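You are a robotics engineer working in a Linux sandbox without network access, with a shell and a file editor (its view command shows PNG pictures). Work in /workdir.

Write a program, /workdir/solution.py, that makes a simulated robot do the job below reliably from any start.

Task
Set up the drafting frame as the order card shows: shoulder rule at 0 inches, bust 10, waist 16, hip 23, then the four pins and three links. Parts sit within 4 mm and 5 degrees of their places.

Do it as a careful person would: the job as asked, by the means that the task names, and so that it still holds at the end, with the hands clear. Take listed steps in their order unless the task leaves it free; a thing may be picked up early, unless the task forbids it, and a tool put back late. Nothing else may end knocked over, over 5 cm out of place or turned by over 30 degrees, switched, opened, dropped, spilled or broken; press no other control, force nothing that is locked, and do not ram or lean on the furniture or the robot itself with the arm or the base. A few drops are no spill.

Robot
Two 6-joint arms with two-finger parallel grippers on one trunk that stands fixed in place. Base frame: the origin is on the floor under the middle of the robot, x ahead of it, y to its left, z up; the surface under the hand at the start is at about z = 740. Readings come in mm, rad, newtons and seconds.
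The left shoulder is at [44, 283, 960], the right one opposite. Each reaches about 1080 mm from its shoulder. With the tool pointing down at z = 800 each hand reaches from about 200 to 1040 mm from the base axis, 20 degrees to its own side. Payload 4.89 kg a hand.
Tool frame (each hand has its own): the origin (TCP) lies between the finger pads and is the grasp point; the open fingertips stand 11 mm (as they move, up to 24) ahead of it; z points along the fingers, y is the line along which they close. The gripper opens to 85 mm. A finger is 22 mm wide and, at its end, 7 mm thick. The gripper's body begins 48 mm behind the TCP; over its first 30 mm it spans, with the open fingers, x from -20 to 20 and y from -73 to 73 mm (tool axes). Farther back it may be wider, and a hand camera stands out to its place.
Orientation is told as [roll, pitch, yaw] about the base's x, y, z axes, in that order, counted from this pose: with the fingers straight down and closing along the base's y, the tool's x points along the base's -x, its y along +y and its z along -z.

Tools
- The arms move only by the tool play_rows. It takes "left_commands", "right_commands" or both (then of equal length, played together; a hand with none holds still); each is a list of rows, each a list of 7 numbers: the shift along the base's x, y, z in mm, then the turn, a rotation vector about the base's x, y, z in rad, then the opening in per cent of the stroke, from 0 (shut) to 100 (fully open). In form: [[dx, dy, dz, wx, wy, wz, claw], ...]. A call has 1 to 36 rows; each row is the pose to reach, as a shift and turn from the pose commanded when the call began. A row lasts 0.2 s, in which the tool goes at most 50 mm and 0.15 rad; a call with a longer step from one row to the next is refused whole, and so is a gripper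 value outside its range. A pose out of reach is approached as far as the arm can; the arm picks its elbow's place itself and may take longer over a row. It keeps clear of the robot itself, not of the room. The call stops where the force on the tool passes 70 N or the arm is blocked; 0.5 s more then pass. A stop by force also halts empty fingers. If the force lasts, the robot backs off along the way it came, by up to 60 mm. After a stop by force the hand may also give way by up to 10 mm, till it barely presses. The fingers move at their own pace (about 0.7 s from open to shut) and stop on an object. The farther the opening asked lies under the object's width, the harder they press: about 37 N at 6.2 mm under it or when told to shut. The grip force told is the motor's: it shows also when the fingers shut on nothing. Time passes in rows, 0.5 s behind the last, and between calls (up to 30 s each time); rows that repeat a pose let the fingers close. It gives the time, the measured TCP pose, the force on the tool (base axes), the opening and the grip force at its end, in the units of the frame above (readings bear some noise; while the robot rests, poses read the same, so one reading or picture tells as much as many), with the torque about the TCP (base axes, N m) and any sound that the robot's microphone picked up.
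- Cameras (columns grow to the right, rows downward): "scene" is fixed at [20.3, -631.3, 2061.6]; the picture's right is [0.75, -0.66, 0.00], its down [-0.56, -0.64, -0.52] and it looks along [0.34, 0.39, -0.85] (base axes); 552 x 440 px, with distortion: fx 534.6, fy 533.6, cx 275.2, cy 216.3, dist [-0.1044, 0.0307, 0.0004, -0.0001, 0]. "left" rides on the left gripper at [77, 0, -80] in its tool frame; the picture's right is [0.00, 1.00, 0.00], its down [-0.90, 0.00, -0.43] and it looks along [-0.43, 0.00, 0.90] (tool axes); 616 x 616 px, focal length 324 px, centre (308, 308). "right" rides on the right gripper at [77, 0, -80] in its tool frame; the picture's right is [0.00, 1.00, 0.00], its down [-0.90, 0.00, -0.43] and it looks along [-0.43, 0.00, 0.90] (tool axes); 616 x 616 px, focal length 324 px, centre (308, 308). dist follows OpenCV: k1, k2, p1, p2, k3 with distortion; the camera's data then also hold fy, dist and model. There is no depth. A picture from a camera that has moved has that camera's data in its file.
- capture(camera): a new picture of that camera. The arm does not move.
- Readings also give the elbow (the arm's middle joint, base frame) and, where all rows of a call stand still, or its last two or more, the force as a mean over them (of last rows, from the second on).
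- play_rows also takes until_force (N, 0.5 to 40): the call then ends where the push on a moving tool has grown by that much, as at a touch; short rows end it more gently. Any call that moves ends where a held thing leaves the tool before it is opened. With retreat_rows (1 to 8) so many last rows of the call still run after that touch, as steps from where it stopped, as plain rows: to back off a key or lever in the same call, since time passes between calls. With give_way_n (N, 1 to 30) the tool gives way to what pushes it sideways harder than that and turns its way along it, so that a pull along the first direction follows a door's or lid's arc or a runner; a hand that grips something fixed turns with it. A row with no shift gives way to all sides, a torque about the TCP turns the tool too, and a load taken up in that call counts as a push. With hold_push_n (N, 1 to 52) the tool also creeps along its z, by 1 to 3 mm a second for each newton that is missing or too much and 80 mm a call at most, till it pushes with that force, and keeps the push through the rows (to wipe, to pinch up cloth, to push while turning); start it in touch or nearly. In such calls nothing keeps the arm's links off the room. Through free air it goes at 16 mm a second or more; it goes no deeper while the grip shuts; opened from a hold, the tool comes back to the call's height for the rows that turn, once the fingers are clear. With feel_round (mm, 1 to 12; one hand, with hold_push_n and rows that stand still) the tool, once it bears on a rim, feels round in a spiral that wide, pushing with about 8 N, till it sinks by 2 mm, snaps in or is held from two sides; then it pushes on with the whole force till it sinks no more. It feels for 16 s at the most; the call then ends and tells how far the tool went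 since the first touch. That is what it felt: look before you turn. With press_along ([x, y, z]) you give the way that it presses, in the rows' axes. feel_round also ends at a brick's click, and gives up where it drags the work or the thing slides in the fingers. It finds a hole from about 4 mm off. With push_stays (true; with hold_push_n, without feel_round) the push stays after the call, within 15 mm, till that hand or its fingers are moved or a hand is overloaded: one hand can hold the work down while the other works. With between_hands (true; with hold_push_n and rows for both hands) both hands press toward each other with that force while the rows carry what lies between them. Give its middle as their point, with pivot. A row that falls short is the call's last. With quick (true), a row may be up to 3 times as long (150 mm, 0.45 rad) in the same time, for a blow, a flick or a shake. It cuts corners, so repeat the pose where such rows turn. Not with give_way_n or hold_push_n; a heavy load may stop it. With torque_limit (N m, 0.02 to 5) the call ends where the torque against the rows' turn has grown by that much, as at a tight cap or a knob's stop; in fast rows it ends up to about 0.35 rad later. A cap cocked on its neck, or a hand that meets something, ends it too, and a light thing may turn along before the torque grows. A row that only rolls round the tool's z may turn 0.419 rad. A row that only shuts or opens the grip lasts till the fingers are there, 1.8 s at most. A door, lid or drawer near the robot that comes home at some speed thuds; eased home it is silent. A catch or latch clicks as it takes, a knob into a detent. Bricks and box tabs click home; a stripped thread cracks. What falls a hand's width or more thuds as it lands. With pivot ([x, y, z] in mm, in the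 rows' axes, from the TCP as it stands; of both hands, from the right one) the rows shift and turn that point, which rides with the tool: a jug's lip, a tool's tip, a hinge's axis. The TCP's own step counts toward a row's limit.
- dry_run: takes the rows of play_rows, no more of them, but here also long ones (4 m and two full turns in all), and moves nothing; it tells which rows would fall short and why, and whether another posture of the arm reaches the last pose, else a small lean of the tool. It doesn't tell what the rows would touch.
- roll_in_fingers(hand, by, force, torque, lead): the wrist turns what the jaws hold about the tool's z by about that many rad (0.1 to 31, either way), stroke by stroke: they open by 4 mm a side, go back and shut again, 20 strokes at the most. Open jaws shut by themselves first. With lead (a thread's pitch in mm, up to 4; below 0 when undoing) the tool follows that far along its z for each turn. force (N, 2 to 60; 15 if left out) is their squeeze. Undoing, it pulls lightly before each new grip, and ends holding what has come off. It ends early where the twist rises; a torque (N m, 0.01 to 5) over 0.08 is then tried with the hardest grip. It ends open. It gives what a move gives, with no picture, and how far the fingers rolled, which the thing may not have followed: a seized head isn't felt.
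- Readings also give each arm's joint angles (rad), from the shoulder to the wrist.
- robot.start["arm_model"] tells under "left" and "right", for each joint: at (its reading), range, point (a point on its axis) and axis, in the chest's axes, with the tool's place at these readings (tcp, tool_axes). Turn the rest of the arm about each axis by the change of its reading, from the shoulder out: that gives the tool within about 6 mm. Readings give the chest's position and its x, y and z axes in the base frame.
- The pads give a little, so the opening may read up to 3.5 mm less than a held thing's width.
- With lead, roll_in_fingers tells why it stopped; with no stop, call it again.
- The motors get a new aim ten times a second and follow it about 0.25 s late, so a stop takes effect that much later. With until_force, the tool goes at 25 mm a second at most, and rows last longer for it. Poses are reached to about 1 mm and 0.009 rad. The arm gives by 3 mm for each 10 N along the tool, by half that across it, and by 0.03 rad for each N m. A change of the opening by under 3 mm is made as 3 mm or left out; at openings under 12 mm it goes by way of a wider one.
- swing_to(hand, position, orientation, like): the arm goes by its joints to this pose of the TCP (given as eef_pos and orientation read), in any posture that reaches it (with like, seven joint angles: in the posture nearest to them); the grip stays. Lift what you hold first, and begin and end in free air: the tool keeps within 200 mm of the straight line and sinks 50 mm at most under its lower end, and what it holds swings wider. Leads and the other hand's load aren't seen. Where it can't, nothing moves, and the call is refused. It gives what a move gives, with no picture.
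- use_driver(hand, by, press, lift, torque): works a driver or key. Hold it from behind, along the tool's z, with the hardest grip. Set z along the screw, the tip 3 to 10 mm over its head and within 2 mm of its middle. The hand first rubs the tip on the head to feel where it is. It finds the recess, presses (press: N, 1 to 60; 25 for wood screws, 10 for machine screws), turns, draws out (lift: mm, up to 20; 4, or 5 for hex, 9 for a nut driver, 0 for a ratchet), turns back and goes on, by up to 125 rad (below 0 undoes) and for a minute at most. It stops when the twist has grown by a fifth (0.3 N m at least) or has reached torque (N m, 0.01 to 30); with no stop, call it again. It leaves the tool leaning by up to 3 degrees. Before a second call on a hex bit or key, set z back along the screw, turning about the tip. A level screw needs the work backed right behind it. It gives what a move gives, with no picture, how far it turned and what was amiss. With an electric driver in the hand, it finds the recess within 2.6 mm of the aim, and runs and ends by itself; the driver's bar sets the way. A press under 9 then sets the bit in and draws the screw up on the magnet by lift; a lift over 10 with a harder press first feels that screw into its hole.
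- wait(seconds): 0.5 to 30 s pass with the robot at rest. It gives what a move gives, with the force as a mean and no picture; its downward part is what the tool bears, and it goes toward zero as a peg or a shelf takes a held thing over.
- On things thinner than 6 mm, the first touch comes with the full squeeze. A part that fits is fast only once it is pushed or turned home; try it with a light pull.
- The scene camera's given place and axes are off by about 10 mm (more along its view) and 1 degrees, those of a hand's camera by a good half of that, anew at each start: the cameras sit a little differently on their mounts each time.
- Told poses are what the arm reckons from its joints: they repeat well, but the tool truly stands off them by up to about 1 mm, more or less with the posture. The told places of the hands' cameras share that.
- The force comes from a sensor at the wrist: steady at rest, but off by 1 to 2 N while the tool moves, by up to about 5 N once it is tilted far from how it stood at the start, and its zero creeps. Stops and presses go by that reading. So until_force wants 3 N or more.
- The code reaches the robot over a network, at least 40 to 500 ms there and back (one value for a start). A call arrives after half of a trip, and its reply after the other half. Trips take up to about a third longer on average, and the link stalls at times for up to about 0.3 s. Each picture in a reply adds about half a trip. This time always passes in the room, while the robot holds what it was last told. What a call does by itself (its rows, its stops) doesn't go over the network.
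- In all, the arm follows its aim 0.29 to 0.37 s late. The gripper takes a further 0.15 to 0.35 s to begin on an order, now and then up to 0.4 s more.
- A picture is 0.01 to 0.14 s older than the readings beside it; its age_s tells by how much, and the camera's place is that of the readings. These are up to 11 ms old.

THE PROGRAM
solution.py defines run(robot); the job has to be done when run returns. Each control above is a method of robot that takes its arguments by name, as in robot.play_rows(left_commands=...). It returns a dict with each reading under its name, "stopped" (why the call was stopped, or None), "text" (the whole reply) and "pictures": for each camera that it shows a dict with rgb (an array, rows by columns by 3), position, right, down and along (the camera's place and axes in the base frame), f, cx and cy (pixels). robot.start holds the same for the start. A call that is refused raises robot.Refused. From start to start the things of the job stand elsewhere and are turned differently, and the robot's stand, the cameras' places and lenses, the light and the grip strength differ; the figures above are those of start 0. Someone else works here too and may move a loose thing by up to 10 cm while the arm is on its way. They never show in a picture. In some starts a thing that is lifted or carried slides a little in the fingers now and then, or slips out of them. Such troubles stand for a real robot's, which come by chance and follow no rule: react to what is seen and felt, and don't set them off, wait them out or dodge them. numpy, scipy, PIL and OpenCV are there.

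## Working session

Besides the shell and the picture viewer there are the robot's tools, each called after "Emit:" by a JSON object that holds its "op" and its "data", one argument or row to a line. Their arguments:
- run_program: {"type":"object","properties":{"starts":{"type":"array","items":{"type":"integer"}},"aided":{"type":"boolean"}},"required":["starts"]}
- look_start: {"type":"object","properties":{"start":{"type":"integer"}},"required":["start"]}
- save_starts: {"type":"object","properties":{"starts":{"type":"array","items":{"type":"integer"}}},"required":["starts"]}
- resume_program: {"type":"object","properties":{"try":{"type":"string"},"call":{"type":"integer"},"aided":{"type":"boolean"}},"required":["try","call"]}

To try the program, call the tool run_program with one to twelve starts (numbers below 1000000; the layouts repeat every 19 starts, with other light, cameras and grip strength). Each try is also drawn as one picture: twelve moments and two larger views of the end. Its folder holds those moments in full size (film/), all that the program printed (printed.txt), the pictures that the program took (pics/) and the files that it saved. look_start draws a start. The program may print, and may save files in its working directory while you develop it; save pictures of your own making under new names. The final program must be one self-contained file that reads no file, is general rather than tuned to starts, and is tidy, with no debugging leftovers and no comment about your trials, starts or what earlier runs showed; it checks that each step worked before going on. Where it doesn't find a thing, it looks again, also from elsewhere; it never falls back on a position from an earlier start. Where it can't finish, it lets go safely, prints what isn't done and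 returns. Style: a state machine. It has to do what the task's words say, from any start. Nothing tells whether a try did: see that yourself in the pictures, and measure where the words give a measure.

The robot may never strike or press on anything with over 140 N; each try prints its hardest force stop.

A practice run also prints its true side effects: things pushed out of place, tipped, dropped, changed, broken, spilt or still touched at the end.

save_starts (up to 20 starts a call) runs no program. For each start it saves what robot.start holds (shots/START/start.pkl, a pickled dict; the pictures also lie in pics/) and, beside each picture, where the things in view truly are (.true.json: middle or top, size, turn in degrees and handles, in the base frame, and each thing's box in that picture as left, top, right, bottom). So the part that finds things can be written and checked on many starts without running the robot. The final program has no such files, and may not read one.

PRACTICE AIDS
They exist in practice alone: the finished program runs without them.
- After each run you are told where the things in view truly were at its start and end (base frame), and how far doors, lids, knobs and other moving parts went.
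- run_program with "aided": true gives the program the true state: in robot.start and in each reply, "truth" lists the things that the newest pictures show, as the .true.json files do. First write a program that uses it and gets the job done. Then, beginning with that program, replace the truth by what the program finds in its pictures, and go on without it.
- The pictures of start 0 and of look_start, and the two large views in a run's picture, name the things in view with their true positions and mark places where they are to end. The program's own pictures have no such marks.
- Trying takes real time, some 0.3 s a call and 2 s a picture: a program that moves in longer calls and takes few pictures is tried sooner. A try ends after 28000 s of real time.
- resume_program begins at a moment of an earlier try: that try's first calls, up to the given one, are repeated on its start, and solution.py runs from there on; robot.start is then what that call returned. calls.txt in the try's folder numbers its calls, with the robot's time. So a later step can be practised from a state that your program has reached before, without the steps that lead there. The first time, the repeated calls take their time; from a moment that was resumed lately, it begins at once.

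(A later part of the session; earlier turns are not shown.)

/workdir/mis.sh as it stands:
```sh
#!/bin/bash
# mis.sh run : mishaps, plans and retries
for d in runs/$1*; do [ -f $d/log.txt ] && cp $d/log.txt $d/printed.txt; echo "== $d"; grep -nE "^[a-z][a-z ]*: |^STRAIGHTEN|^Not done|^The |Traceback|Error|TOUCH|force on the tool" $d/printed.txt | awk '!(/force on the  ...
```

View /workdir/tmp/m.png

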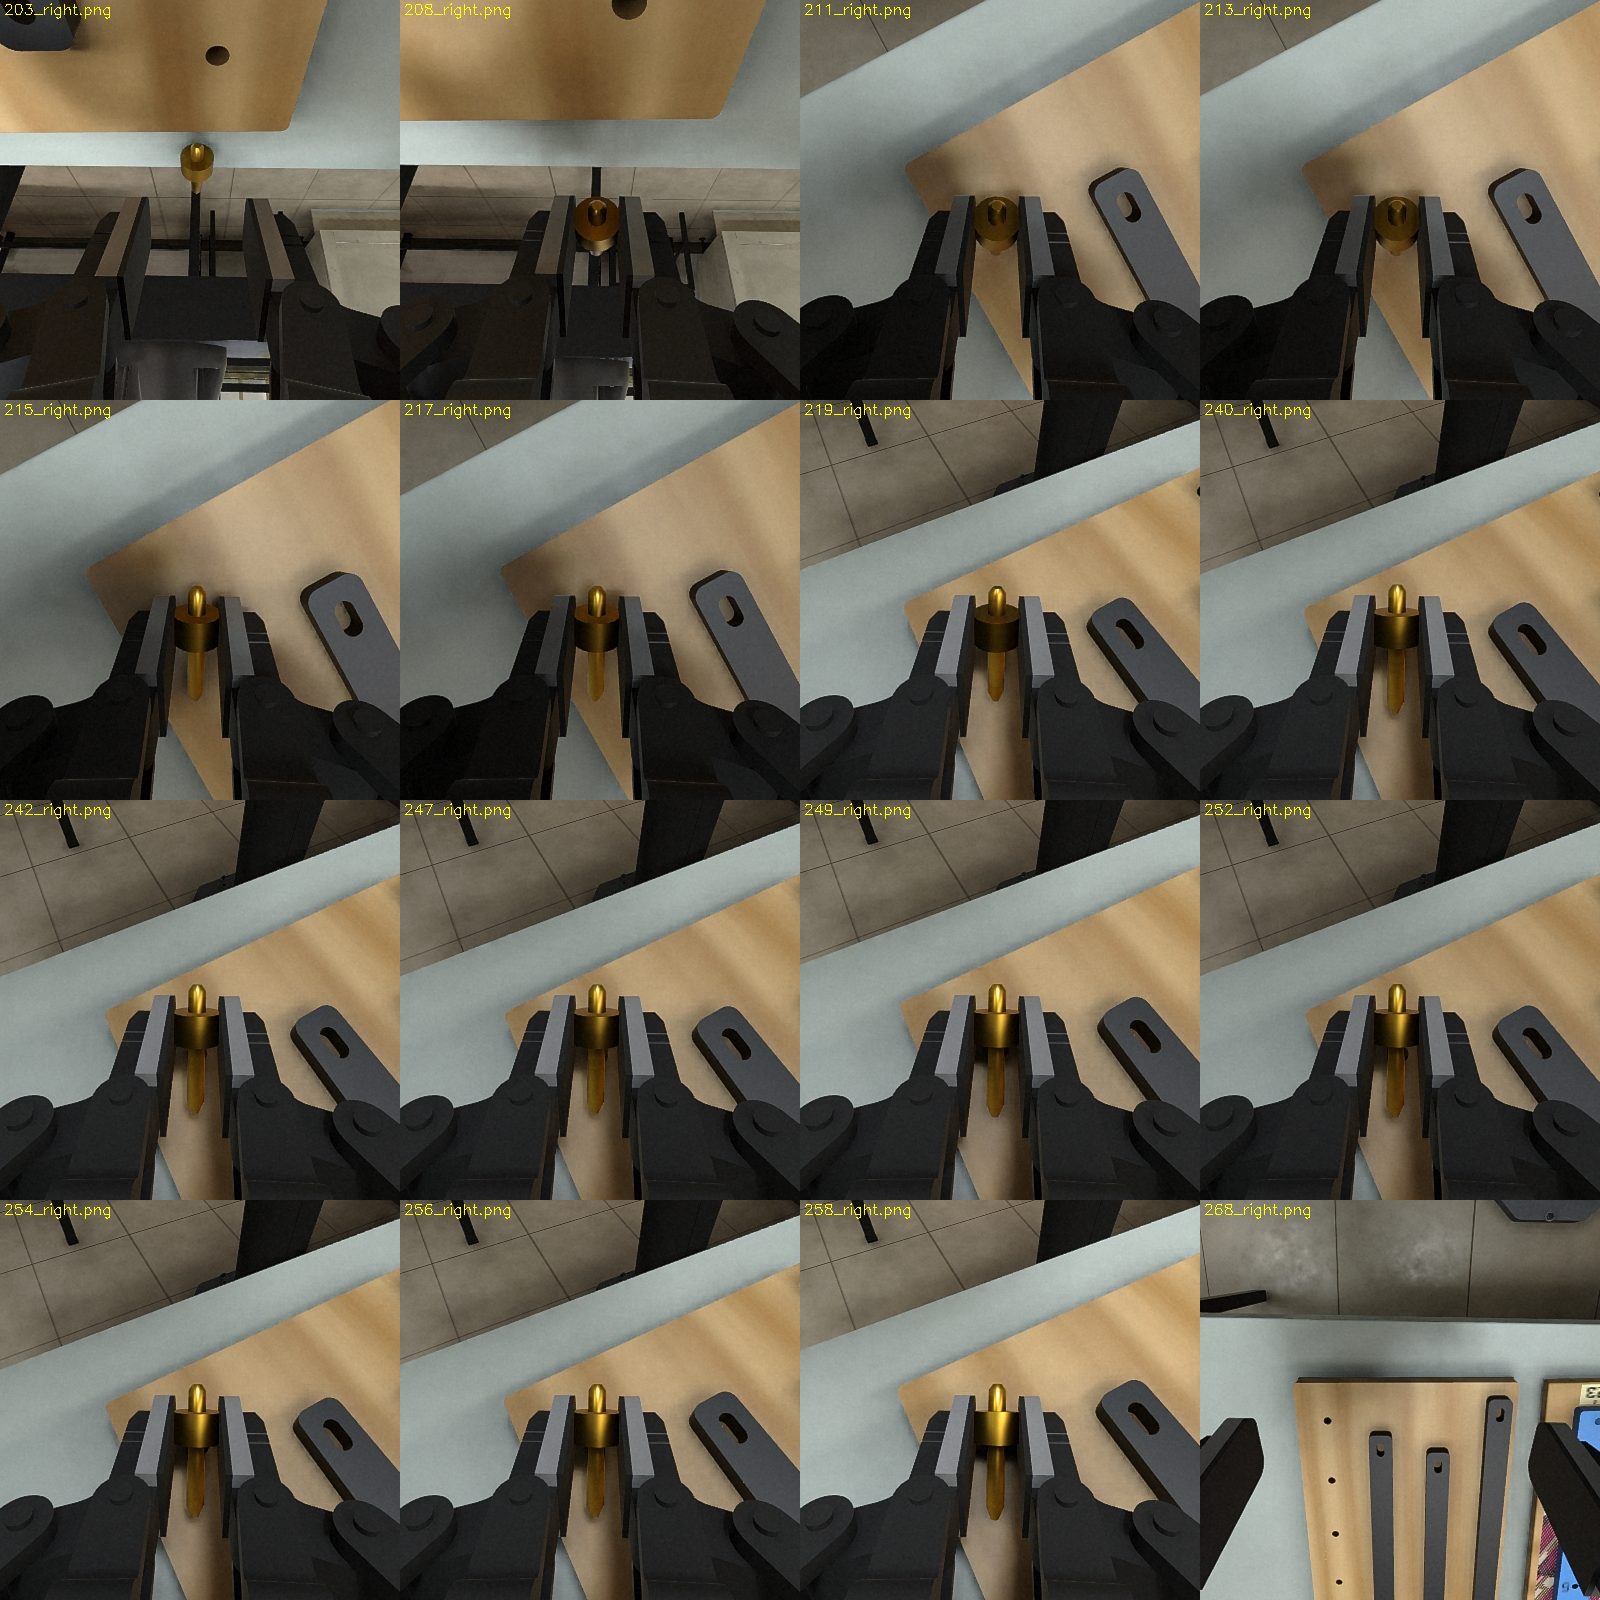

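```bash
cd /workdir; cp solution.py tmp/solution_026_final.py; python3 build.py dev.py; cat src/b_vision.py
```

```text
# ------------------------------------------------------------------ colours

def chroma(rgb):
    """Red and blue against green, as log ratios, which light and shade leave alone."""
    logs = np.log(np.asarray(rgb, np.float32) + 6)
    return logs[..., 0] - logs[..., 1], logs[..., 2] - logs[..., 1]


def unglared(rgb):
    """Colours without most of the white that glare adds to a glossy part."""
    white = rgb.min(axis=-1, keepdims=True)
    return rgb - np.clip(white - 45, 0, 0.6 * white)


def is_cloth(rgb):
    red, blue = chroma(rgb)
    return ramp(red, 0.25, 0.4) * ramp(blue, -0.05, 0.05) * ramp(red - blue, 0.05, 0.2)


def is_wood(rgb):
    red, blue = chroma(rgb)
    return ramp(red - blue, 0.2, 0.35) * ramp(blue, -0.08, -0.18) * ramp(blue, -1.1, -0.85)


def is_green(rgb):
    red, blue = chroma(unglared(rgb))
    return ramp(red, -0.25, -0.45) * ramp(blue, -0.1, -0.25)


def is_blue(rgb):
    red, blue = chroma(unglared(rgb))
    return ramp(red, -0.2, -0.35) * ramp(blue, 0.1, 0.25)


def is_yellow(rgb):
    red, blue = chroma(unglared(rgb))
    return ramp(blue, -0.55, -0.85) * ramp(red, -0.15, -0.02) * ramp(red + 0.35 * blue, 0.04, -0.06)


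def is_brass(rgb):
    red, blue = chroma(rgb)
    return np.maximum(ramp(blue, -0.65, -0.95) * ramp(red, -0.15, 0.0) * ramp(red, 0.75, 0.6), is_yellow(rgb))


def is_glare(rgb):
    """Bright, and white or pale yellow."""
    red, blue = chroma(rgb)
    return ramp(rgb[..., 1], 170, 200) * ramp(red, 0.16, 0.11) * ramp(red - blue, -0.02, 0.0)


def is_grey(rgb):
    red, blue = chroma(rgb)
    return ramp(np.abs(red) + np.abs(blue), 0.4, 0.25)


def is_white(image):
    """Grey and brighter than the rest of the picture's grey."""
    grey, light = is_grey(image), image.min(axis=-1)
    usual = np.median(light[(grey > 0.5) & (light >= np.median(light))], overwrite_input=True)
    return grey * ramp(light / np.nan_to_num(usual, nan=255.0), 0.5, 1.5)


def is_dark(image):
    """Without a tint, and much darker than the bright parts of the picture."""
    red = image[..., 0]
    return ramp(np.hypot(*chroma(image)), 0.3, 0.15) * ramp(red / max(np.percentile(red, 90), 1.0), 0.72, 0.56)


def is_tray(image):
    """Anything that is not the bare table."""
    return np.maximum(1 - is_grey(image), is_dark(image))


# An edge test takes the colours just inside and just outside an edge and tells how well they fit.

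def brighter_inside(inner, outer):
    return ramp((inner.min(axis=-1) + 10) / (outer.min(axis=-1) + 10), 1.02, 1.15)


def darker_inside(inner, outer):
    return ramp((outer.max(axis=-1) + 10) / (inner.max(axis=-1) + 10), 1.05, 1.25)


def link_edge(inner, outer):
    """A link is darker than the wood and the table, and greyer than the cloth."""
    tint, outer_tint = np.hypot(*chroma(inner)), np.hypot(*chroma(outer))
    unlike = np.maximum(darker_inside(inner, outer), ramp(outer_tint - tint, 0.05, 0.2))
    return unlike * (0.15 + 0.85 * ramp(tint, 0.3, 0.15))


def slot_edge(inner, outer):
    return is_grey(outer)


def any_edge(inner, outer):
    return np.ones(inner.shape[:-1])


def cloth_edge(inner, outer):
    return is_wood(outer) * (1 - 0.9 * is_wood(inner))


def pin_edge(inner, outer):
    """Brass looks yellow, but nearly black in the hand's shade and white where it glares."""
    shade = ramp((outer.max(axis=-1) + 10) / (inner.max(axis=-1) + 10), 1.3, 2.2) * (inner[..., 0] > inner[..., 2])
    yellower = ramp(chroma(outer)[1] - chroma(inner)[1], 0.2, 0.5) * (inner[..., 0] > inner[..., 1])
    glare = is_glare(inner) * (1 - is_glare(outer))
    return np.maximum(is_brass(inner), 0.6 * np.max([shade, yellower, glare], axis=0)) * (1 - 0.7 * is_brass(outer))


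def tray_edge(inner, outer):
    return is_grey(outer) * (1 - is_grey(inner))


def rule_edge(colour, inner, outer):
    """Where glare has washed the colour out, brightness still counts for a little."""
    washed = ramp(inner.min(axis=-1), 150, 190) * brighter_inside(inner, outer)
    return np.maximum(colour(inner), 0.3 * washed) * (1 - 0.8 * colour(outer))


# ------------------------------------------------------------------ pictures

class View:
    """A picture with its camera's pose and a mask of the hand that carries the camera."""

    def __init__(self, picture, gap):
        self.image = cv2.GaussianBlur(picture["rgb"].astype(np.float32), (0, 0), 0.7)
        axes = np.column_stack([picture["right"], picture["down"], picture["along"]])
        self.told = shift(*picture["position"])
        self.told[:3, :3] = Rotation.from_matrix(axes).as_matrix()
        self.focal = picture["f"]
        self.centre = np.array([picture["cx"], picture["cy"]]) - 0.5
        self.gap = gap
        self.remount(np.eye(4), margin=40)

    def remount(self, correction, margin=4):
        """Correct the told camera pose, and mask the hand with a margin in pixels."""
        self.pose = self.told @ correction
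        self.eye = place_of(self.pose)
        self.tool = self.told @ inverse(CAMERA_MOUNT)
        hand = np.zeros(self.image.shape[:2], np.uint8)
        for corners, _ in hand_solids(self.gap):
            hand |= self.outline(moved(self.tool, corners.reshape(-1, 3)))
        self.open = 1 - cv2.dilate(hand, np.ones((2 * margin + 1,) * 2, np.uint8))
        self.open[:3] = self.open[-3:] = self.open[:, :3] = self.open[:, -3:] = 0

    def project(self, points):
        """The pixels of points, and their depths."""
        local = (points - self.eye) @ self.pose[:3, :3]
        depth = local[..., 2]
        pixels = local[..., :2] / np.maximum(depth, 1.0)[..., None] * self.focal + self.centre
        return np.clip(pixels, -2e4, 2e4), depth

    def outline(self, corners):
        """A mask of the pixels that a convex solid covers."""
        mask = np.zeros(self.image.shape[:2], np.uint8)
        pixels, depth = self.project(corners)
        if depth.min() > 8:
            cv2.fillConvexPoly(mask, cv2.convexHull(pixels.round().astype(np.int32)), 1)
        return mask

    def without(self, boxes):
        """The same view with some boxes masked out."""
        view = copy.copy(self)
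        for box in boxes:
            view.open = view.open & ~self.outline(moved(box.pose, (box.half + 1.5) * CORNERS))
        return view

    def on_level(self, pixels, height, pose=None):
        """Where the rays through pixels meet a level plane."""
        pose = self.pose if pose is None else pose
        flat = (np.asarray(pixels, float) - self.centre) / self.focal
        rays = np.concatenate([flat, np.ones_like(flat[..., :1])], axis=-1) @ pose[:3, :3].T
        return pose[:3, 3] + rays * ((height - pose[2, 3]) / rays[..., 2])[..., None]

    def sees(self, points):
        pixels, depth = self.project(points)
        return (depth > 10) & (sampled(self.open, pixels[None], cv2.INTER_NEAREST)[0] > 0)


def sampled(image, pixels, how=cv2.INTER_LINEAR):
    return cv2.remap(image, pixels.astype(np.float32), None, how)


def disc(size):
    return cv2.getStructuringElement(cv2.MORPH_ELLIPSE, (size, size))


def along_sight(view, pose, rise):
    """A pose that is so much higher and looks the same in a view."""
    sight = view.eye - place_of(pose)
    return shift(*(sight * rise / sight[2])) @ pose


class Chart:
    """A level rectangle of the table, on which pictures are laid flat; rows run along x."""

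    def __init__(self, centre, half, step):
        self.step = step
        self.corner = np.asarray(centre, float) - (half[0], half[1], 0)
        rows, columns = np.meshgrid(np.arange(int(2 * half[0] / step)),
                                    np.arange(int(2 * half[1] / step)), indexing="ij")
        self.points = self.point(rows, columns)

    def point(self, row, column):
        return self.corner + self.step * np.stack([row, column, 0 * row], axis=-1)

    def lay(self, view, image):
        pixels, depth = view.project(self.points)
        seen = (sampled(view.open, pixels, cv2.INTER_NEAREST) > 0) & (depth > 10)
        return sampled(image, pixels), seen

    def merge(self, views, colour):
        """The mean of a colour test over the views, and where any of them looked."""
        total = count = 0.0
        for view in views:
            value, seen = self.lay(view, colour(view.image).astype(np.float32))
            total, count = total + value * seen, count + seen
        return (total / np.maximum(count, 1)).astype(np.float32), (count > 0).astype(np.float32)


def find_rectangles(chart, value, seen, size, angles, count=1, band=9.0, coverage=0.8):
    """Places where a rectangle of this size stands out in a chart: (score, pose), best first."""
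    length, width, rim = (max(1, int(round(mm / chart.step))) for mm in (size[0], size[1], band))
    layers = np.dstack([value * seen, seen]).astype(np.float32)
    side = int(np.hypot(*value.shape)) + 1
    middle = (np.array(value.shape[::-1]) - 1) / 2
    found = []
    for angle in angles:
        cos, sin = np.cos(angle), np.sin(angle)
        to_chart = np.array([[cos, sin, 0.0], [-sin, cos, 0.0]])
        to_chart[:, 2] = middle - to_chart[:, :2] @ (side / 2, side / 2)
        turned = cv2.warpAffine(layers, to_chart, (side, side),
                                flags=cv2.INTER_LINEAR | cv2.WARP_INVERSE_MAP)
        inside, flank, cap = (cv2.blur(turned, box, borderType=cv2.BORDER_CONSTANT)
                              for box in ((width - 1, length - 1), (rim, length), (width, rim)))
        flanks = sum(np.roll(flank, way * ((width + rim) // 2 + 1), axis=1) for way in (-1, 1))
        caps = sum(np.roll(cap, way * ((length + rim) // 2 + 1), axis=0) for way in (-1, 1))
        means = [sums[..., 0] / np.maximum(sums[..., 1], 0.1) for sums in (inside, flanks, caps)]
        score = (means[0] - (means[1] + means[2]) / 2) * ramp(inside[..., 1], 0.1, coverage)
        for _ in range(count):
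            _, best, _, (column, row) = cv2.minMaxLoc(score)
            x, y = to_chart @ (column, row, 1)
            found.append((best, shift(*chart.point(y, x)) @ spin("z", angle)))
            score[max(row - length // 2, 0):row + length // 2,
                  max(column - width // 2, 0):column + width // 2 + 1] = 0
    kept = []
    for score, pose in sorted(found, key=lambda item: -item[0]):
        offsets = [np.abs(place_of(inverse(other) @ pose)[:2]) for _, other in kept]
        if len(kept) < count and all((offset > (size[0] / 2, 0.75 * size[1])).any() for offset in offsets):
            kept.append((score, pose))
    return kept


# ------------------------------------------------------------------ camera calibration

def cloth_matches(views, chart, half, search):
    """Pixel pairs (view, pixel, other view, pixel) that show the same spot of the cloth."""
    maps = []
    for view in views:
        image, seen = chart.lay(view, cv2.GaussianBlur(view.image, (0, 0), 0.8 * chart.step))
        cloth = cv2.morphologyEx((is_cloth(image) > 0.5).astype(np.uint8), cv2.MORPH_CLOSE,
                                 np.ones((int(32 / chart.step) | 1,) * 2, np.uint8))
        usable = cv2.erode(cloth * seen, np.ones((2 * half + 1,) * 2, np.uint8), borderValue=0)
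        light = np.log(image[..., 1] + 10)
        light -= cv2.GaussianBlur(light, (0, 0), 6 / chart.step)
        maps.append((cv2.GaussianBlur(light, (0, 0), 0.8 / chart.step), usable))
    wide = half + search
    spots = itertools.product(*(range(wide, n - wide, int(26 / chart.step)) for n in chart.points.shape[:2]))
    pairs = []
    for (row, column), (a, b) in itertools.product(spots, itertools.combinations(range(len(views)), 2)):
        if not (maps[a][1][row, column] and maps[b][1][row, column]):
            continue
        patch = maps[a][0][row - half:row + half + 1, column - half:column + half + 1]
        window = maps[b][0][row - wide:row + wide + 1, column - wide:column + wide + 1]
        match = cv2.matchTemplate(window, patch, cv2.TM_CCOEFF_NORMED)
        _, best, _, (j, i) = cv2.minMaxLoc(match)
        if best < 0.6 or not (0 < i < 2 * search and 0 < j < 2 * search):
            continue
        top = match[i - 1:i + 2, j - 1:j + 2].astype(float)
        slope = np.array([top[2, 1] - top[0, 1], top[1, 2] - top[1, 0]]) / 2
        mixed = (top[2, 2] + top[0, 0] - top[0, 2] - top[2, 0]) / 4
        curve = [[top[2, 1] + top[0, 1] - 2 * best, mixed], [mixed, top[1, 2] + top[1, 0] - 2 * best]]
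        fine = np.clip(-np.linalg.lstsq(curve, slope, rcond=None)[0], -1, 1)
        other = chart.point(row + i - search + fine[0], column + j - search + fine[1])
        pairs.append((a, *views[a].project(chart.points[row, column])[0], b, *views[b].project(other)[0]))
    return np.array(pairs).reshape(-1, 6)


def calibrate(views, spot):
    """How a hand's camera really sits, from views of the cloth around a spot.

    Returns the correction of its told pose, the cloth's height and the error left in mm.
    """
    unknowns = np.array([0, 0, 0, 0, 0, 0, spot[2]], float)

    def mismatch(values, pairs):
        ends = np.zeros((2, len(pairs), 3))
        for number, view in enumerate(views):
            pose = view.told @ twist(values[:6])
            for end in (0, 1):
                own = pairs[:, 3 * end] == number
                ends[end, own] = view.on_level(pairs[own, 3 * end + 1:3 * end + 3], values[6], pose)
        return (ends[0] - ends[1])[:, :2].ravel()

    for step, half, search in ((1.5, 16, 22), (0.7, 20, 6), (0.5, 24, 3)):
        pairs = cloth_matches(views, Chart((*spot[:2], unknowns[6]), (200, 220), step), half, search)
        if len(pairs) < 40:
            return np.eye(4), spot[2], np.inf
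        for scale in (6 * step, 2 * step, 0.5 * step):
            unknowns = least_squares(mismatch, unknowns, loss="cauchy", f_scale=scale, args=(pairs,),
                                     x_scale=[1, 1, 1, 0.005, 0.005, 0.005, 1]).x
        for view in views:
            view.remount(twist(unknowns[:6]))
    error = np.median(np.hypot(*mismatch(unknowns, pairs).reshape(-1, 2).T))
    return twist(unknowns[:6]), unknowns[6], error


# ------------------------------------------------------------------ shapes and their outlines

# A picture is smeared along an edge by so many mm each way, which blots out the cloth's pattern.
Edge = namedtuple("Edge", "name points tangents outward test smear", defaults=[0.0])
ENDS = ("near end", "far end")


def flat_edge(name, points, outward, height, test):
    """An edge in a plane of constant z, from its points and outward directions in that plane."""
    points, outward = np.asarray(points, float), np.asarray(outward, float)
    outward = np.column_stack([np.broadcast_to(outward, points.shape), np.zeros(len(points))])
    return Edge(name, np.column_stack([points, np.full(len(points), height)]),
                np.cross([0, 0, 1], outward), outward, test)


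def line_edge(name, start, end, outward, height, test, spacing=3.0):
    count = max(int(np.hypot(end[0] - start[0], end[1] - start[1]) / spacing), 2)
    return flat_edge(name, np.linspace(start, end, count), outward, height, test)


def hole_edge(name, x, y, height, test, stretch=0.0):
    angles = (np.arange(14) + 0.25) * 2 * np.pi / 14
    outward = np.column_stack([np.cos(angles), np.sin(angles)])
    points = (x, y) + HOLE_RADIUS * outward + np.sign(outward) * (stretch, 0)
    return flat_edge(name, points, outward, height, test)


class Slab:
    """A flat part, its origin in its middle, with marks such as holes on its top."""

    enough = 0.5

    def __init__(self, size, colour, test, marks, corner=3.5, use_foot=True, smear=0.0):
        self.half = np.array(size) / 2
        self.colour, self.marks, self.corner, self.use_foot = colour, marks, corner, use_foot
        x, y, z = self.half
        self.rims = []
        for way in (-1, 1):
            side = line_edge("side", (corner - x, way * y), (x - corner, way * y), (0, way), z, test)
            end = line_edge(ENDS[way > 0], (way * x, corner - y), (way * x, y - corner), (way, 0), z, test, y / 9)
            self.rims += [side._replace(smear=smear), end._replace(smear=smear / 3)]

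    def edges(self, view, pose):
        """The edges that the view shows: the foot of a rim where its wall faces the camera."""
        eye = moved(inverse(pose), view.eye)
        if self.use_foot and abs(pose[2, 1]) > 0.97:
            return self.outline_on_edge(eye)
        shown = list(self.marks)
        for rim in self.rims:
            facing = unit(eye - rim.points[0]) @ rim.outward[0]
            if facing < 0.02:
                shown.append(rim)
            elif self.use_foot:
                shown.append(rim._replace(points=rim.points * (1, 1, -1)))
        return shown

    def outline_on_edge(self, eye):
        """The outline of a slab that stands on a long side; its ends are seen across their rounded corners."""
        x, y, z = self.half
        shown = []
        for way, side, end in zip((-1, 1), self.rims[::2], self.rims[1::2]):
            shown += [side._replace(points=side.points * (1, 1, face), outward=side.outward + (0, 0, face))
                      for face in (-1, 1) if (way * eye[1] > y) != (face * eye[2] > z)]
            outward = way * unit(np.array([abs(eye[1]), (way * x - eye[0]) * np.sign(eye[1]), 0]))
            middle = np.sign(outward) * (self.half - self.corner) + self.corner * outward
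            points = middle + np.linspace((0, 0, 1 - z), (0, 0, z - 1), 14)
            shown.append(end._replace(points=points, tangents=0 * points + (0, 0, 1), outward=0 * points + outward))
        return shown

    def evidence(self, found):
        """How well a fit is borne out: by the sides, and by the ends and holes in view."""
        shares = [found.support(*names) for names in (["side"], ["hole"], ENDS) if found.seen(*names) > 5]
        return (min(shares) + np.mean(shares)) / 2 if len(shares) > 1 else 0.0

    def boxes(self, pose):
        return [Box(pose, self.half)]


class BoardShape:
    """The drafting board, its origin in the middle of its top: the scale strip and the cloth."""

    def __init__(self, ticks):
        (near, far), (right, left) = SCALE_X, SCALE_Y
        self.marks = [line_edge("scale", (far, right + 2), (far, left - 2), (1, 0), 0, brighter_inside),
                      line_edge("cloth", (CLOTH_X[0], CLOTH_Y[0]), (CLOTH_X[0], CLOTH_Y[1]), (-1, 0), 0, cloth_edge)]
        for way, scale_y, cloth_y in zip((-1, 1), SCALE_Y, CLOTH_Y):
            self.marks += [
                line_edge("end", (near + 2, scale_y), (far - 2, scale_y), (0, way), 0, brighter_inside, 1.0),
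                line_edge("cloth", (CLOTH_X[0], cloth_y), (CLOTH_X[1] - 15, cloth_y), (0, way), 0, cloth_edge)]
            if ticks:
                points = [(far - back, station_y(inch) + 0.7 * way)
                          for inch in range(24) for back in (0.9, 1.5, 2.1, 2.7)]
                self.marks.append(flat_edge("ticks", points, (0, way), 0, darker_inside))

    def edges(self, view, pose):
        return self.marks

    def boxes(self, pose):
        """The board itself and its rows of studs."""
        row = np.array([HOLE_RADIUS, station_y(0) + HOLE_RADIUS, STUD_HEIGHT / 2])
        return ([Box(raised(pose, -BOARD_SIZE[2] / 2), np.array(BOARD_SIZE) / 2)]
                + [Box(pose @ shift(x, 0, STUD_HEIGHT / 2), row) for x in STUD_X])


class PinShape:
    """A pin, its origin in the middle of its collar and its z along its long end."""

    enough = 0.42

    def __init__(self):
        angles = np.arange(36) * np.pi / 18
        self.around = np.column_stack([np.cos(angles), np.sin(angles)])
        profiles = (((-PIN_SHORT, 1.5), (2 - PIN_SHORT, 3), (-PIN_COLLAR, 3)),
                    ((-PIN_COLLAR, PIN_RADIUS), (PIN_COLLAR, PIN_RADIUS)),
                    ((PIN_COLLAR, 3), (PIN_LONG - 4.5, 3), (PIN_LONG, 1)))
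        self.solids = [np.array([(*(radius * way), z) for z, radius in profile for way in self.around])
                       for profile in profiles]

    def hulls(self, view, pose):
        """For each of its three pieces, the corners of the outline: (points, pixels)."""
        hulls = []
        for points in self.solids:
            pixels = view.project(moved(pose, points))[0].astype(np.float32)
            order = cv2.convexHull(pixels, returnPoints=False).ravel()
            hulls.append((points[order], pixels[order]))
        return hulls

    def edges(self, view, pose):
        """Its outline, and within that the collar's rim and the shaft on the camera's side."""
        if view.project(place_of(pose))[1] < PIN_LONG + 10:
            return []
        hulls = self.hulls(view, pose)
        eye = moved(inverse(pose), view.eye)
        front = 2 if eye[2] > 0 else 0

        def beside(points, pieces):
            return np.array([all(cv2.pointPolygonTest(hulls[n][1], (float(u), float(v)), True) < -1.5 for n in pieces)
                             for u, v in view.project(moved(pose, points))[0]], bool)

        shown = []
        for piece, (corners, pixels) in enumerate(hulls):
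            spans = np.roll(corners, -1, axis=0) - corners
            lengths = np.linalg.norm(np.roll(pixels, -1, axis=0) - pixels, axis=1)
            along = np.interp(np.arange(0.5, lengths.sum(), 2.0), np.r_[0, lengths.cumsum()],
                              np.arange(len(corners) + 1))
            index = np.minimum(along.astype(int), len(corners) - 1)
            points = corners[index] + spans[index] * (along - index)[:, None]
            outward = unit(np.cross(spans[index], points - eye))
            outward *= np.sign(np.sum(outward * (points - corners.mean(axis=0)), axis=1))[:, None]
            free = beside(points, {0, 1, 2} - {piece})
            tip = (piece != 1) & (np.hypot(points[:, 0], points[:, 1]) < 2.8)
            for name, chosen, test in (("collar" if piece == 1 else "shaft", free & ~tip, pin_edge),
                                       ("tip", free & tip, pin_edge),
                                       ("inner", ~free & (piece == front), any_edge)):
                shown.append(Edge(name, points[chosen], unit(spans[index])[chosen], outward[chosen], test))
        rim = flat_edge("inner", PIN_RADIUS * self.around, self.around, np.sign(eye[2]) * PIN_COLLAR, any_edge)
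        chosen = (np.sum(unit(eye - rim.points) * rim.outward, axis=1) > 0.25) & beside(rim.points, [front])
        return shown + [Edge("inner", rim.points[chosen], rim.tangents[chosen], rim.outward[chosen], any_edge)]

    def evidence(self, found):
        shares = [found.support(name) for name in ("collar", "shaft", "tip", "inner") if found.seen(name) > 3]
        return np.mean(shares) if len(shares) > 1 else 0.0

    def boxes(self, pose):
        return [Box(pose, np.array([PIN_RADIUS, PIN_RADIUS, PIN_COLLAR])),
                Box(pose @ shift(z=(PIN_LONG - PIN_SHORT) / 2), np.array([3, 3, (PIN_LONG + PIN_SHORT) / 2]))]


def rule_shape(colour):
    holes = [hole_edge("hole", x, 0, RULE_SIZE[2] / 2, darker_inside)
             for x in (*RULE_STUD_HOLES, *RULE_PIN_HOLES.values())]
    test = brighter_inside if colour is is_white else functools.partial(rule_edge, colour)
    return Slab(RULE_SIZE, colour, test, holes, use_foot=False)


def link_shape(span):
    slots = [hole_edge(end, way * span / 2, 0, LINK_HEIGHT / 2, slot_edge, stretch=3.0)
             for way, end in zip((-1, 1), ENDS)]
    return Slab((span + 2 * LINK_OVERHANG, LINK_WIDTH, LINK_HEIGHT), is_dark, link_edge, slots,
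                corner=5.0, smear=4.0)


def tray_shape(size, holes=()):
    """A tray's holes are sharper than its rim, so they count four times."""
    marks = 4 * [hole_edge("hole", x, y, size[2] / 2, darker_inside) for x, y in holes]
    return Slab(size, is_tray, tray_edge, marks)


RULE_COLOURS = {"shoulder": is_white, "bust": is_yellow, "waist": is_green, "hip": is_blue}
PIN = PinShape()
ROUGH_BOARD, BOARD = BoardShape(ticks=False), BoardShape(ticks=True)
RULE_TRAY, LINK_TRAY = tray_shape(RULE_TRAY_SIZE), tray_shape(LINK_TRAY_SIZE, LINK_TRAY_HOLES)


# ------------------------------------------------------------------ fitting shapes to pictures

Traces = namedtuple("Traces", "names points normals targets found scale")


def trace_edges(shape, pose, view, reach, blockers):
    """Look across each visible edge point, up to reach mm, for the edge in the picture."""
    edges = [edge for edge in shape.edges(view, pose) if len(edge.points)]
    if not edges:
        return None
    owner = np.concatenate([np.full(len(edge.points), n) for n, edge in enumerate(edges)])
    points = moved(pose, np.vstack([edge.points for edge in edges]))
    visible = view.sees(points) & ~hidden_by(blockers, view.eye, points)
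    if visible.sum() < 4:
        return None
    owner, points = owner[visible], points[visible]
    pixels, depth = view.project(points)
    along, out = (view.project(points + 0.2 * np.vstack(ways)[visible] @ pose[:3, :3].T)[0] - pixels
                  for ways in ([edge.tangents for edge in edges], [edge.outward for edge in edges]))
    normals = unit(along[:, ::-1] * (1, -1))
    normals *= np.where(np.sum(normals * out, axis=1) < 0, -1, 1)[:, None]
    scale = view.focal / depth
    limit = np.clip(reach * scale, 2.0, 45.0)[:, None]
    steps = np.arange(-2 * int(limit.max()) - 7, 2 * int(limit.max()) + 8) / 2
    across = pixels[:, None] + steps[None, :, None] * normals[:, None]
    smears = 5 * along * np.array([edge.smear for edge in edges])[owner, None]
    colours = np.mean([sampled(view.image, across + share * smears[:, None])
                       for share in (np.linspace(-1, 1, 9) if smears.any() else [0])], axis=0)
    change = np.linalg.norm(colours[:, 6:-2] - colours[:, 2:-6], axis=-1)
    inner, outer, steps = colours[:, :-8], colours[:, 8:], steps[4:-4]
    fitting = np.zeros(change.shape)
    for number in np.unique(owner):
        fitting[owner == number] = edges[number].test(inner[owner == number], outer[owner == number])
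    contrast = change / (np.linalg.norm(inner + outer, axis=-1) / 2 + 40)
    peak = np.zeros(change.shape, bool)
    peak[:, 1:-1] = (change[:, 1:-1] >= change[:, :-2]) & (change[:, 1:-1] > change[:, 2:])
    usable = peak & (contrast > 0.05) & (fitting > 0.1) & (np.abs(steps) <= limit)
    merit = usable * np.sqrt(contrast) * fitting * np.exp(-0.7 * (steps / limit) ** 2)
    best, each = np.clip(merit.argmax(axis=1), 1, len(steps) - 2), np.arange(len(points))
    before, top, after = (change[each, best + k] for k in (-1, 0, 1))
    offset = steps[best] + np.clip(0.25 * (before - after) / np.minimum(before - 2 * top + after, -1e-6), -1, 1)
    names = np.array([edge.name for edge in edges])[owner]
    return Traces(names, moved(inverse(pose), points), normals, pixels + offset[:, None] * normals,
                  merit.max(axis=1) > 0, scale)


def edge_errors(traces, pose, view):
    pixels, depth = view.project(moved(pose, traces.points))
    return np.sum(traces.normals * (pixels - traces.targets), axis=1), pixels, depth


class Fit:
    """A fitted pose, with the name of each edge point in view and whether the pictures bear it out."""

    def __init__(self, pose, names, hits):
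        self.pose, self.names, self.hits = pose, names, hits

    def hits_on(self, names):
        return self.hits[np.isin(self.names, names)] if names else self.hits

    def seen(self, *names):
        return len(self.hits_on(names))

    def support(self, *names):
        return self.hits_on(names).sum() / max(self.seen(*names), 1)

    def merit(self):
        return int(self.hits.sum() - (~self.hits).sum())


def fit(shape, views, guess, spread, reach, blockers=(), pivot=None):
    """Fit a shape's edges to the views.

    spread: how far off the guess may be, along and about the axes of the pivot frame.
    reach: how far off the edges may lie at first.
    """
    pivot = guess if pivot is None else pivot
    within = inverse(pivot) @ guess
    pose, step, stiffness = guess, np.zeros(6), 1 / np.square(spread)
    reaches = [reach * 0.55 ** k for k in range(8) if reach * 0.55 ** k > 1.0] + [1.0, 1.0]
    for reach in reaches:
        traced = [(view, traces) for view in views
                  for traces in [trace_edges(shape, pose, view, reach, blockers)] if traces]
        for share in (1.5, 0.9, 0.6):
            normal, gradient = np.diag(stiffness), stiffness * step
            for view, traces in traced:
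                error, pixels, depth = edge_errors(traces, pose, view)
                cut = share * np.maximum(reach * traces.scale, 2.5)
                weight = traces.found * np.clip(1 - (error / cut) ** 2, 0, 1) ** 2
                inward = -np.sum(traces.normals * (pixels - view.centre), axis=1)
                pull = np.column_stack([view.focal * traces.normals, inward]) / depth[:, None]
                pull = pull @ view.pose[:3, :3].T @ pivot[:3, :3]
                lever = moved(inverse(pivot) @ pose, traces.points) - step[:3]
                rows = np.hstack([pull, np.cross(lever, pull)])
                normal = normal + rows.T @ (rows * weight[:, None])
                gradient = gradient + rows.T @ (weight * error)
            step = step - np.linalg.solve(normal, gradient)
            pose = pivot @ twist(step) @ within
    names, hits = [np.array([], str)], [np.array([], bool)]
    for view, traces in traced:
        names.append(traces.names)
        hits.append(traces.found & (np.abs(edge_errors(traces, pose, view)[0]) < np.maximum(0.6 * traces.scale, 1.1)))
    return Fit(pose, np.concatenate(names), np.concatenate(hits))
```

Emit:
{"op": "run_program", "data": {
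  "starts": [211],
  "aided": true
}}

```text
start 211: the program ran to its end; ended at 599 s after 373 calls; force stops 0; side effects: none; picture: runs/027_start211/film.png
truly, at the start (base frame, mm): drafting board middle [611.0, 59.0, 754.0], turned -87.0 degrees; white shoulder rule middle [618.0, 502.0, 757.0], turned -90.0 degrees; width pin middle [410.0, -461.0, 748.0], turned -91.0 degrees; yellow bust rule middle [618.0, 626.0, 757.0], turned -90.0 degrees; width pin middle [554.0, -510.0, 761.0], turned -4.0 degrees; green waist rule middle [618.0, 440.0, 757.0], turned -90.0 degrees; width pin middle [624.0, -511.0, 761.0], turned -105.0 degrees; blue hip rule middle [618.0, 564.0, 757.0], turned -90.0 degrees; width pin middle [666.0, -465.0, 768.0], turned 91.0 degrees; long link middle [603.0, -320.0, 760.0], turned 1.0 degrees; short link middle [604.0, -370.0, 760.0], turned 1.0 degrees; medium link middle [605.0, -420.0, 760.0], turned 1.0 degrees; link board middle [605.0, -398.0, 748.0], turned -89.0 degrees; rule board middle [618.0, 533.0, 746.0], turned -90.0 degrees; order card middle [960.0, 65.0, 873.0], turned -99.0 degrees
truly, at the end (base frame, mm): drafting board middle [611.0, 59.0, 754.0], turned -87.0 degrees; white shoulder rule middle [605.0, 351.0, 759.0], turned -87.0 degrees; yellow bust rule middle [617.0, 97.0, 759.0], turned -88.0 degrees; green waist rule middle [623.0, -54.0, 759.0], turned -87.0 degrees; width pin middle [742.0, 102.0, 776.0], turned 19.0 degrees; blue hip rule middle [631.0, -233.0, 759.0], turned -88.0 degrees; width pin middle [680.0, 356.0, 776.0], turned 151.0 degrees; long link middle [712.0, 228.0, 778.0], turned -76.0 degrees; short link middle [721.0, 26.0, 787.0], turned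 74.0 degrees; rule board middle [618.0, 533.0, 746.0], turned -90.0 degrees; link board middle [605.0, -398.0, 748.0], turned -89.0 degrees
hip pin: it sits too much askew in the fingers
The drafting frame is set up.
```

```bash
cd /workdir; ./mis.sh 027 >/dev/null; grep -n "^[A-Z]* .*pin\|hip pin:" runs/027_start211/printed.txt | head -90; grep -n "  pin \[" runs/027_start211/printed.txt | cut -c1-220
```

```text
197:FIND shoulder pin t=184
208:       pin [ 665.6 -464.9  761.5] r[0.  0.  1.4] [ 0. -0.  1.] TRUE [666.0, -465.0, 768.0] turn 91.0 tilt 0
209:       pin [ 624.1 -511.8  754.3] r[-0.  0.  0.] [0. 0. 1.] TRUE [624.0, -511.0, 761.0] turn -105.0 tilt 0
210:       pin [ 553.9 -510.5  754.5] r[-0.  0.  0.] [0. 0. 1.] TRUE [554.0, -510.0, 761.0] turn -4.0 tilt 0
211:       pin [ 416.8 -462.8  747.9] r[-178.7   90.   179.8] [ 1.   -0.03 -0.  ] TRUE [410.0, -461.0, 748.0] turn -91.0 tilt 90
212:PLAN shoulder pin t=194
213:    plan 0.2s pin cost 3.1 right grip [-5.6  0.  22.2] r[180.  26. 180.] gap 32 pick [ 665.6 -464.9  761.5] r[  0.    0.  -13.6] place [680.  354.1 769.4] r[ 0.   0.  47.6] entry 9.0
214:    plan 0.4s pin cost 3.4 right grip [-5.6  0.  22.2] r[180.  26. 180.] gap 32 pick [ 624.1 -511.8  754.3] r[ -0.  -0. -90.] place [680.  354.1 769.4] r[ 0.   0.  47.6] entry 9.0
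215:    plan 0.4s pin cost 3.4 right grip [-5.6  0.  22.2] r[180.  26. 180.] gap 32 pick [ 553.9 -510.5  754.5] r[ -0.  -0. -90.] place [680.  354.1 769.4] r[ 0.   0.  47.6] entry 9.0
216:APPROACH shoulder pin t=194
218:    refit pin [ 665.9 -465.   760.9] r[-0.   0.   1.4] collar:47/1.00 inner:34/0.76 shaft:25/1.00 tip:11/0.82 TRUE [666.0, -465.0, 768.0] turn 91.0 tilt 0
219:GRASP shoulder pin t=201
226:CARRY shoulder pin t=209
227:ALIGN shoulder pin t=216
239:LOWER shoulder pin t=220
244:RELEASE shoulder pin t=222
245:VERIFY shoulder pin t=227
248:    refit pin [679.6 355.  769.6] r[-0.  -0.  47.6] collar:52/0.94 inner:37/0.89 shaft:22/1.00 tip:11/0.91 TRUE [680.0, 356.0, 776.0] turn 151.0 tilt 0
249:    refit pin [680.2 355.6 768.6] r[-0.2  0.3 47.6] collar:52/0.96 inner:37/0.89 shaft:22/1.00 tip:11/0.82 TRUE [680.0, 356.0, 776.0] turn 151.0 tilt 0
250:    refit pin [680.2 355.6 779.1] r[-0.6  0.9 47.6] collar:54/0.46 inner:36/0.58 shaft:27/0.30 tip:16/0.19 TRUE [680.0, 356.0, 776.0] turn 151.0 tilt 0
255:PLAN bust pin t=227
256:    plan 0.1s pin cost 0.8 right grip [ 0.   0.  19.8] r[180.   0. 180.] gap 32 pick [ 624.1 -511.8  754.3] r[ -0.  -0. -90.] place [742.  101.  769.4] r[ 0.   0.  32.3] entry 9.0
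257:    plan 0.2s pin cost 1.4 right grip [ 4.   0.  19.8] r[180.   0. 180.] gap 32 pick [ 553.9 -510.5  754.5] r[ -0.  -0. -90.] place [742.  101.  769.4] r[ 0.   0.  32.3] entry 9.0
258:APPROACH bust pin t=227
260:    refit pin [ 623.5 -511.8  754. ] r[-0.  0.  0.] collar:52/0.98 inner:35/1.00 shaft:11/1.00 tip:6/1.00 TRUE [624.0, -511.0, 761.0] turn -105.0 tilt 0
261:GRASP bust pin t=232
268:CARRY bust pin t=240
269:ALIGN bust pin t=247
282:LOWER bust pin t=252
287:RELEASE bust pin t=255
288:VERIFY bust pin t=259
291:    refit pin [742.3 102.  769.5] r[-0.  -0.  32.2] collar:51/0.94 inner:35/1.00 shaft:10/1.00 tip:6/1.00 TRUE [742.0, 102.0, 776.0] turn 19.0 tilt 0
292:    refit pin [742.7 102.3 768.5] r[-0.1 -2.  32.3] collar:51/0.96 inner:34/1.00 shaft:10/1.00 tip:5/0.40 TRUE [742.0, 102.0, 776.0] turn 19.0 tilt 0
293:    refit pin [742.5 102.2 779.2] r[-0.4 -0.5 32.3] collar:55/0.60 inner:37/0.68 shaft:12/0.33 tip:7/1.00 TRUE [742.0, 102.0, 776.0] turn 19.0 tilt 0
298:PLAN waist pin t=259
299:    plan 0.1s pin cost 1.2 right grip [ 4.   0.  19.8] r[180.   0. 180.] gap 32 pick [ 553.9 -510.5  754.5] r[ -0.  -0. -90.] place [697.8 -51.6 769.4] r[ 0.   0.  17.7] entry 9.0
300:APPROACH waist pin t=259
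302:    refit pin [ 553.3 -510.1  754.3] r[-0.  0.  0.] collar:52/0.98 inner:35/1.00 shaft:11/1.00 tip:5/1.00 TRUE [554.0, -510.0, 761.0] turn -4.0 tilt 0
303:GRASP waist pin t=265
310:CARRY waist pin t=273
311:ALIGN waist pin t=278
323:LOWER waist pin t=282
328:RELEASE waist pin t=284
329:VERIFY waist pin t=289
332:    refit pin [697.6 -50.5 769.9] r[-0.   0.  17.7] collar:52/0.90 inner:34/1.00 shaft:11/1.00 tip:5/1.00 TRUE [698.0, -50.0, 776.0] turn 103.0 tilt 0
333:    refit pin [698.  -50.4 769. ] r[-0.1  0.5 17.7] collar:52/0.92 inner:34/1.00 shaft:10/1.00 tip:6/1.00 TRUE [698.0, -50.0, 776.0] turn 103.0 tilt 0
334:    refit pin [698.  -50.4 779.2] r[-0.1  1.3 17.7] collar:55/0.56 inner:38/0.61 shaft:12/0.00 tip:7/0.00 TRUE [698.0, -50.0, 776.0] turn 103.0 tilt 0
339:PLAN hip pin t=289
340:    plan 4.8s pin cost 12.2 right grip [19.3  0.  13.5] r[180. -60. 180.] gap 32 pick [ 416.8 -462.8  747.9] r[180.  -90.   -1.4] place [ 485.9 -469.6  761.6] r[  0.    0.  -28.6] entry 9.0
341:APPROACH hip pin t=289
343:    refit pin [ 415.5 -461.8  747.4] r[-0.1 90.  -1.7] collar:52/0.98 inner:35/0.89 shaft:14/0.00 tip:1/0.00 TRUE [410.0, -461.0, 748.0] turn -91.0 tilt 90
344:GRASP hip pin t=301
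351:CARRY hip pin t=309
352:ALIGN hip pin t=316
357:LOWER hip pin t=316
363:ALIGN hip pin t=319
368:LOWER hip pin t=319
374:ALIGN hip pin t=322
384:LOWER hip pin t=324
390:ALIGN hip pin t=329
400:LOWER hip pin t=331
406:ALIGN hip pin t=334
428:LOWER hip pin t=340
434:ALIGN hip pin t=344
444:LOWER hip pin t=346
449:RELEASE hip pin t=348
450:VERIFY hip pin t=353
453:    refit pin [ 486.6 -467.1  761.4] r[ -0.   -0.  -28.6] collar:48/0.31 inner:28/0.75 shaft:4/0.50 TRUE [497.0, -471.0, 764.0] turn 64.0 tilt 90
454:    refit pin [ 486.4 -467.2  761.2] r[ -0.8  -1.1 -28.6] collar:48/0.29 inner:27/0.67 shaft:5/1.00 TRUE [497.0, -471.0, 764.0] turn 64.0 tilt 90
455:    refit pin [ 486.3 -467.7  767.5] r[ -0.3   3.2 -28.6] collar:50/0.24 inner:31/0.55 TRUE [497.0, -471.0, 764.0] turn 64.0 tilt 90
457:PLAN hip pin t=353
458:    plan 0.0s pin cost 0.4 right grip [ 0.   0.  19.8] r[180.   0. 180.] gap 32 pick [ 485.9 -469.6  761.6] r[  0.    0.  -28.6] place [ 781.8 -227.4  769.4] r[0.  0.  2.4] entry 9.0
459:APPROACH hip pin t=353
461:    refit pin [ 488.1 -467.3  761.5] r[ -0.   -0.  -28.6] collar:52/0.40 inner:36/0.58 shaft:10/0.80 tip:6/0.33 TRUE [497.0, -471.0, 764.0] turn 64.0 tilt 90
462:GRASP hip pin t=356
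469:CARRY hip pin t=363
470:hip pin: it sits too much askew in the fingers
471:RECOVER hip pin t=363
473:FIND hip pin t=372
484:       pin [ 490.1 -468.8  764.4] r[  2.7  90.  -26.1] [ 0.88 -0.48  0.  ] TRUE [497.0, -472.0, 764.0] turn 61.0 tilt 90
485:PLAN hip pin t=375
486:INSPECT hip pin t=375
505:    refit pin [697.4 -50.8 769.8] r[-0.  -0.   2.9] collar:72/0.89 inner:53/0.96 shaft:8/1.00 tip:4/1.00 TRUE [698.0, -50.0, 776.0] turn 103.0 tilt 0
506:    refit pin [697.3 -50.7 769.3] r[-0.4 -0.2  2.9] collar:73/0.89 inner:51/0.96 shaft:9/1.00 tip:4/1.00 TRUE [698.0, -50.0, 776.0] turn 103.0 tilt 0
507:    refit pin [697.3 -50.6 779.4] r[-0.2 -0.3  2.9] collar:75/0.60 inner:55/0.64 shaft:9/0.00 tip:5/0.00 TRUE [698.0, -50.0, 776.0] turn 103.0 tilt 0
524:    refit pin [680.1 355.3 768.9] r[0.  0.  2.9] collar:68/0.79 inner:58/0.88 shaft:17/0.47 tip:7/1.00 TRUE [680.0, 356.0, 776.0] turn 151.0 tilt 0
525:    refit pin [680.1 355.6 767.9] r[-0.3 -0.2  2.9] collar:68/0.90 inner:58/0.91 shaft:17/0.53 tip:7/1.00 TRUE [680.0, 356.0, 776.0] turn 151.0 tilt 0
526:    refit pin [680.  355.6 779.7] r[-1.6  0.3  2.8] collar:71/0.51 inner:58/0.57 shaft:21/0.10 tip:9/0.00 TRUE [680.0, 356.0, 776.0] turn 151.0 tilt 0
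529:    refit pin [742.  102.3 769.9] r[-0.  -0.   2.4] collar:47/0.87 inner:47/0.85 shaft:12/0.92 tip:6/0.67 TRUE [742.0, 102.0, 776.0] turn 19.0 tilt 0
530:    refit pin [742.4 101.9 768.6] r[-0.4 -1.6  2.4] collar:47/0.79 inner:47/0.89 shaft:12/0.83 tip:6/0.67 TRUE [742.0, 102.0, 776.0] turn 19.0 tilt 0
208:       pin [ 665.6 -464.9  761.5] r[0.  0.  1.4] [ 0. -0.  1.] TRUE [666.0, -465.0, 768.0] turn 91.0 tilt 0
209:       pin [ 624.1 -511.8  754.3] r[-0.  0.  0.] [0. 0. 1.] TRUE [624.0, -511.0, 761.0] turn -105.0 tilt 0
210:       pin [ 553.9 -510.5  754.5] r[-0.  0.  0.] [0. 0. 1.] TRUE [554.0, -510.0, 761.0] turn -4.0 tilt 0
211:       pin [ 416.8 -462.8  747.9] r[-178.7   90.   179.8] [ 1.   -0.03 -0.  ] TRUE [410.0, -461.0, 748.0] turn -91.0 tilt 90
484:       pin [ 490.1 -468.8  764.4] r[  2.7  90.  -26.1] [ 0.88 -0.48  0.  ] TRUE [497.0, -472.0, 764.0] turn 61.0 tilt 90
```

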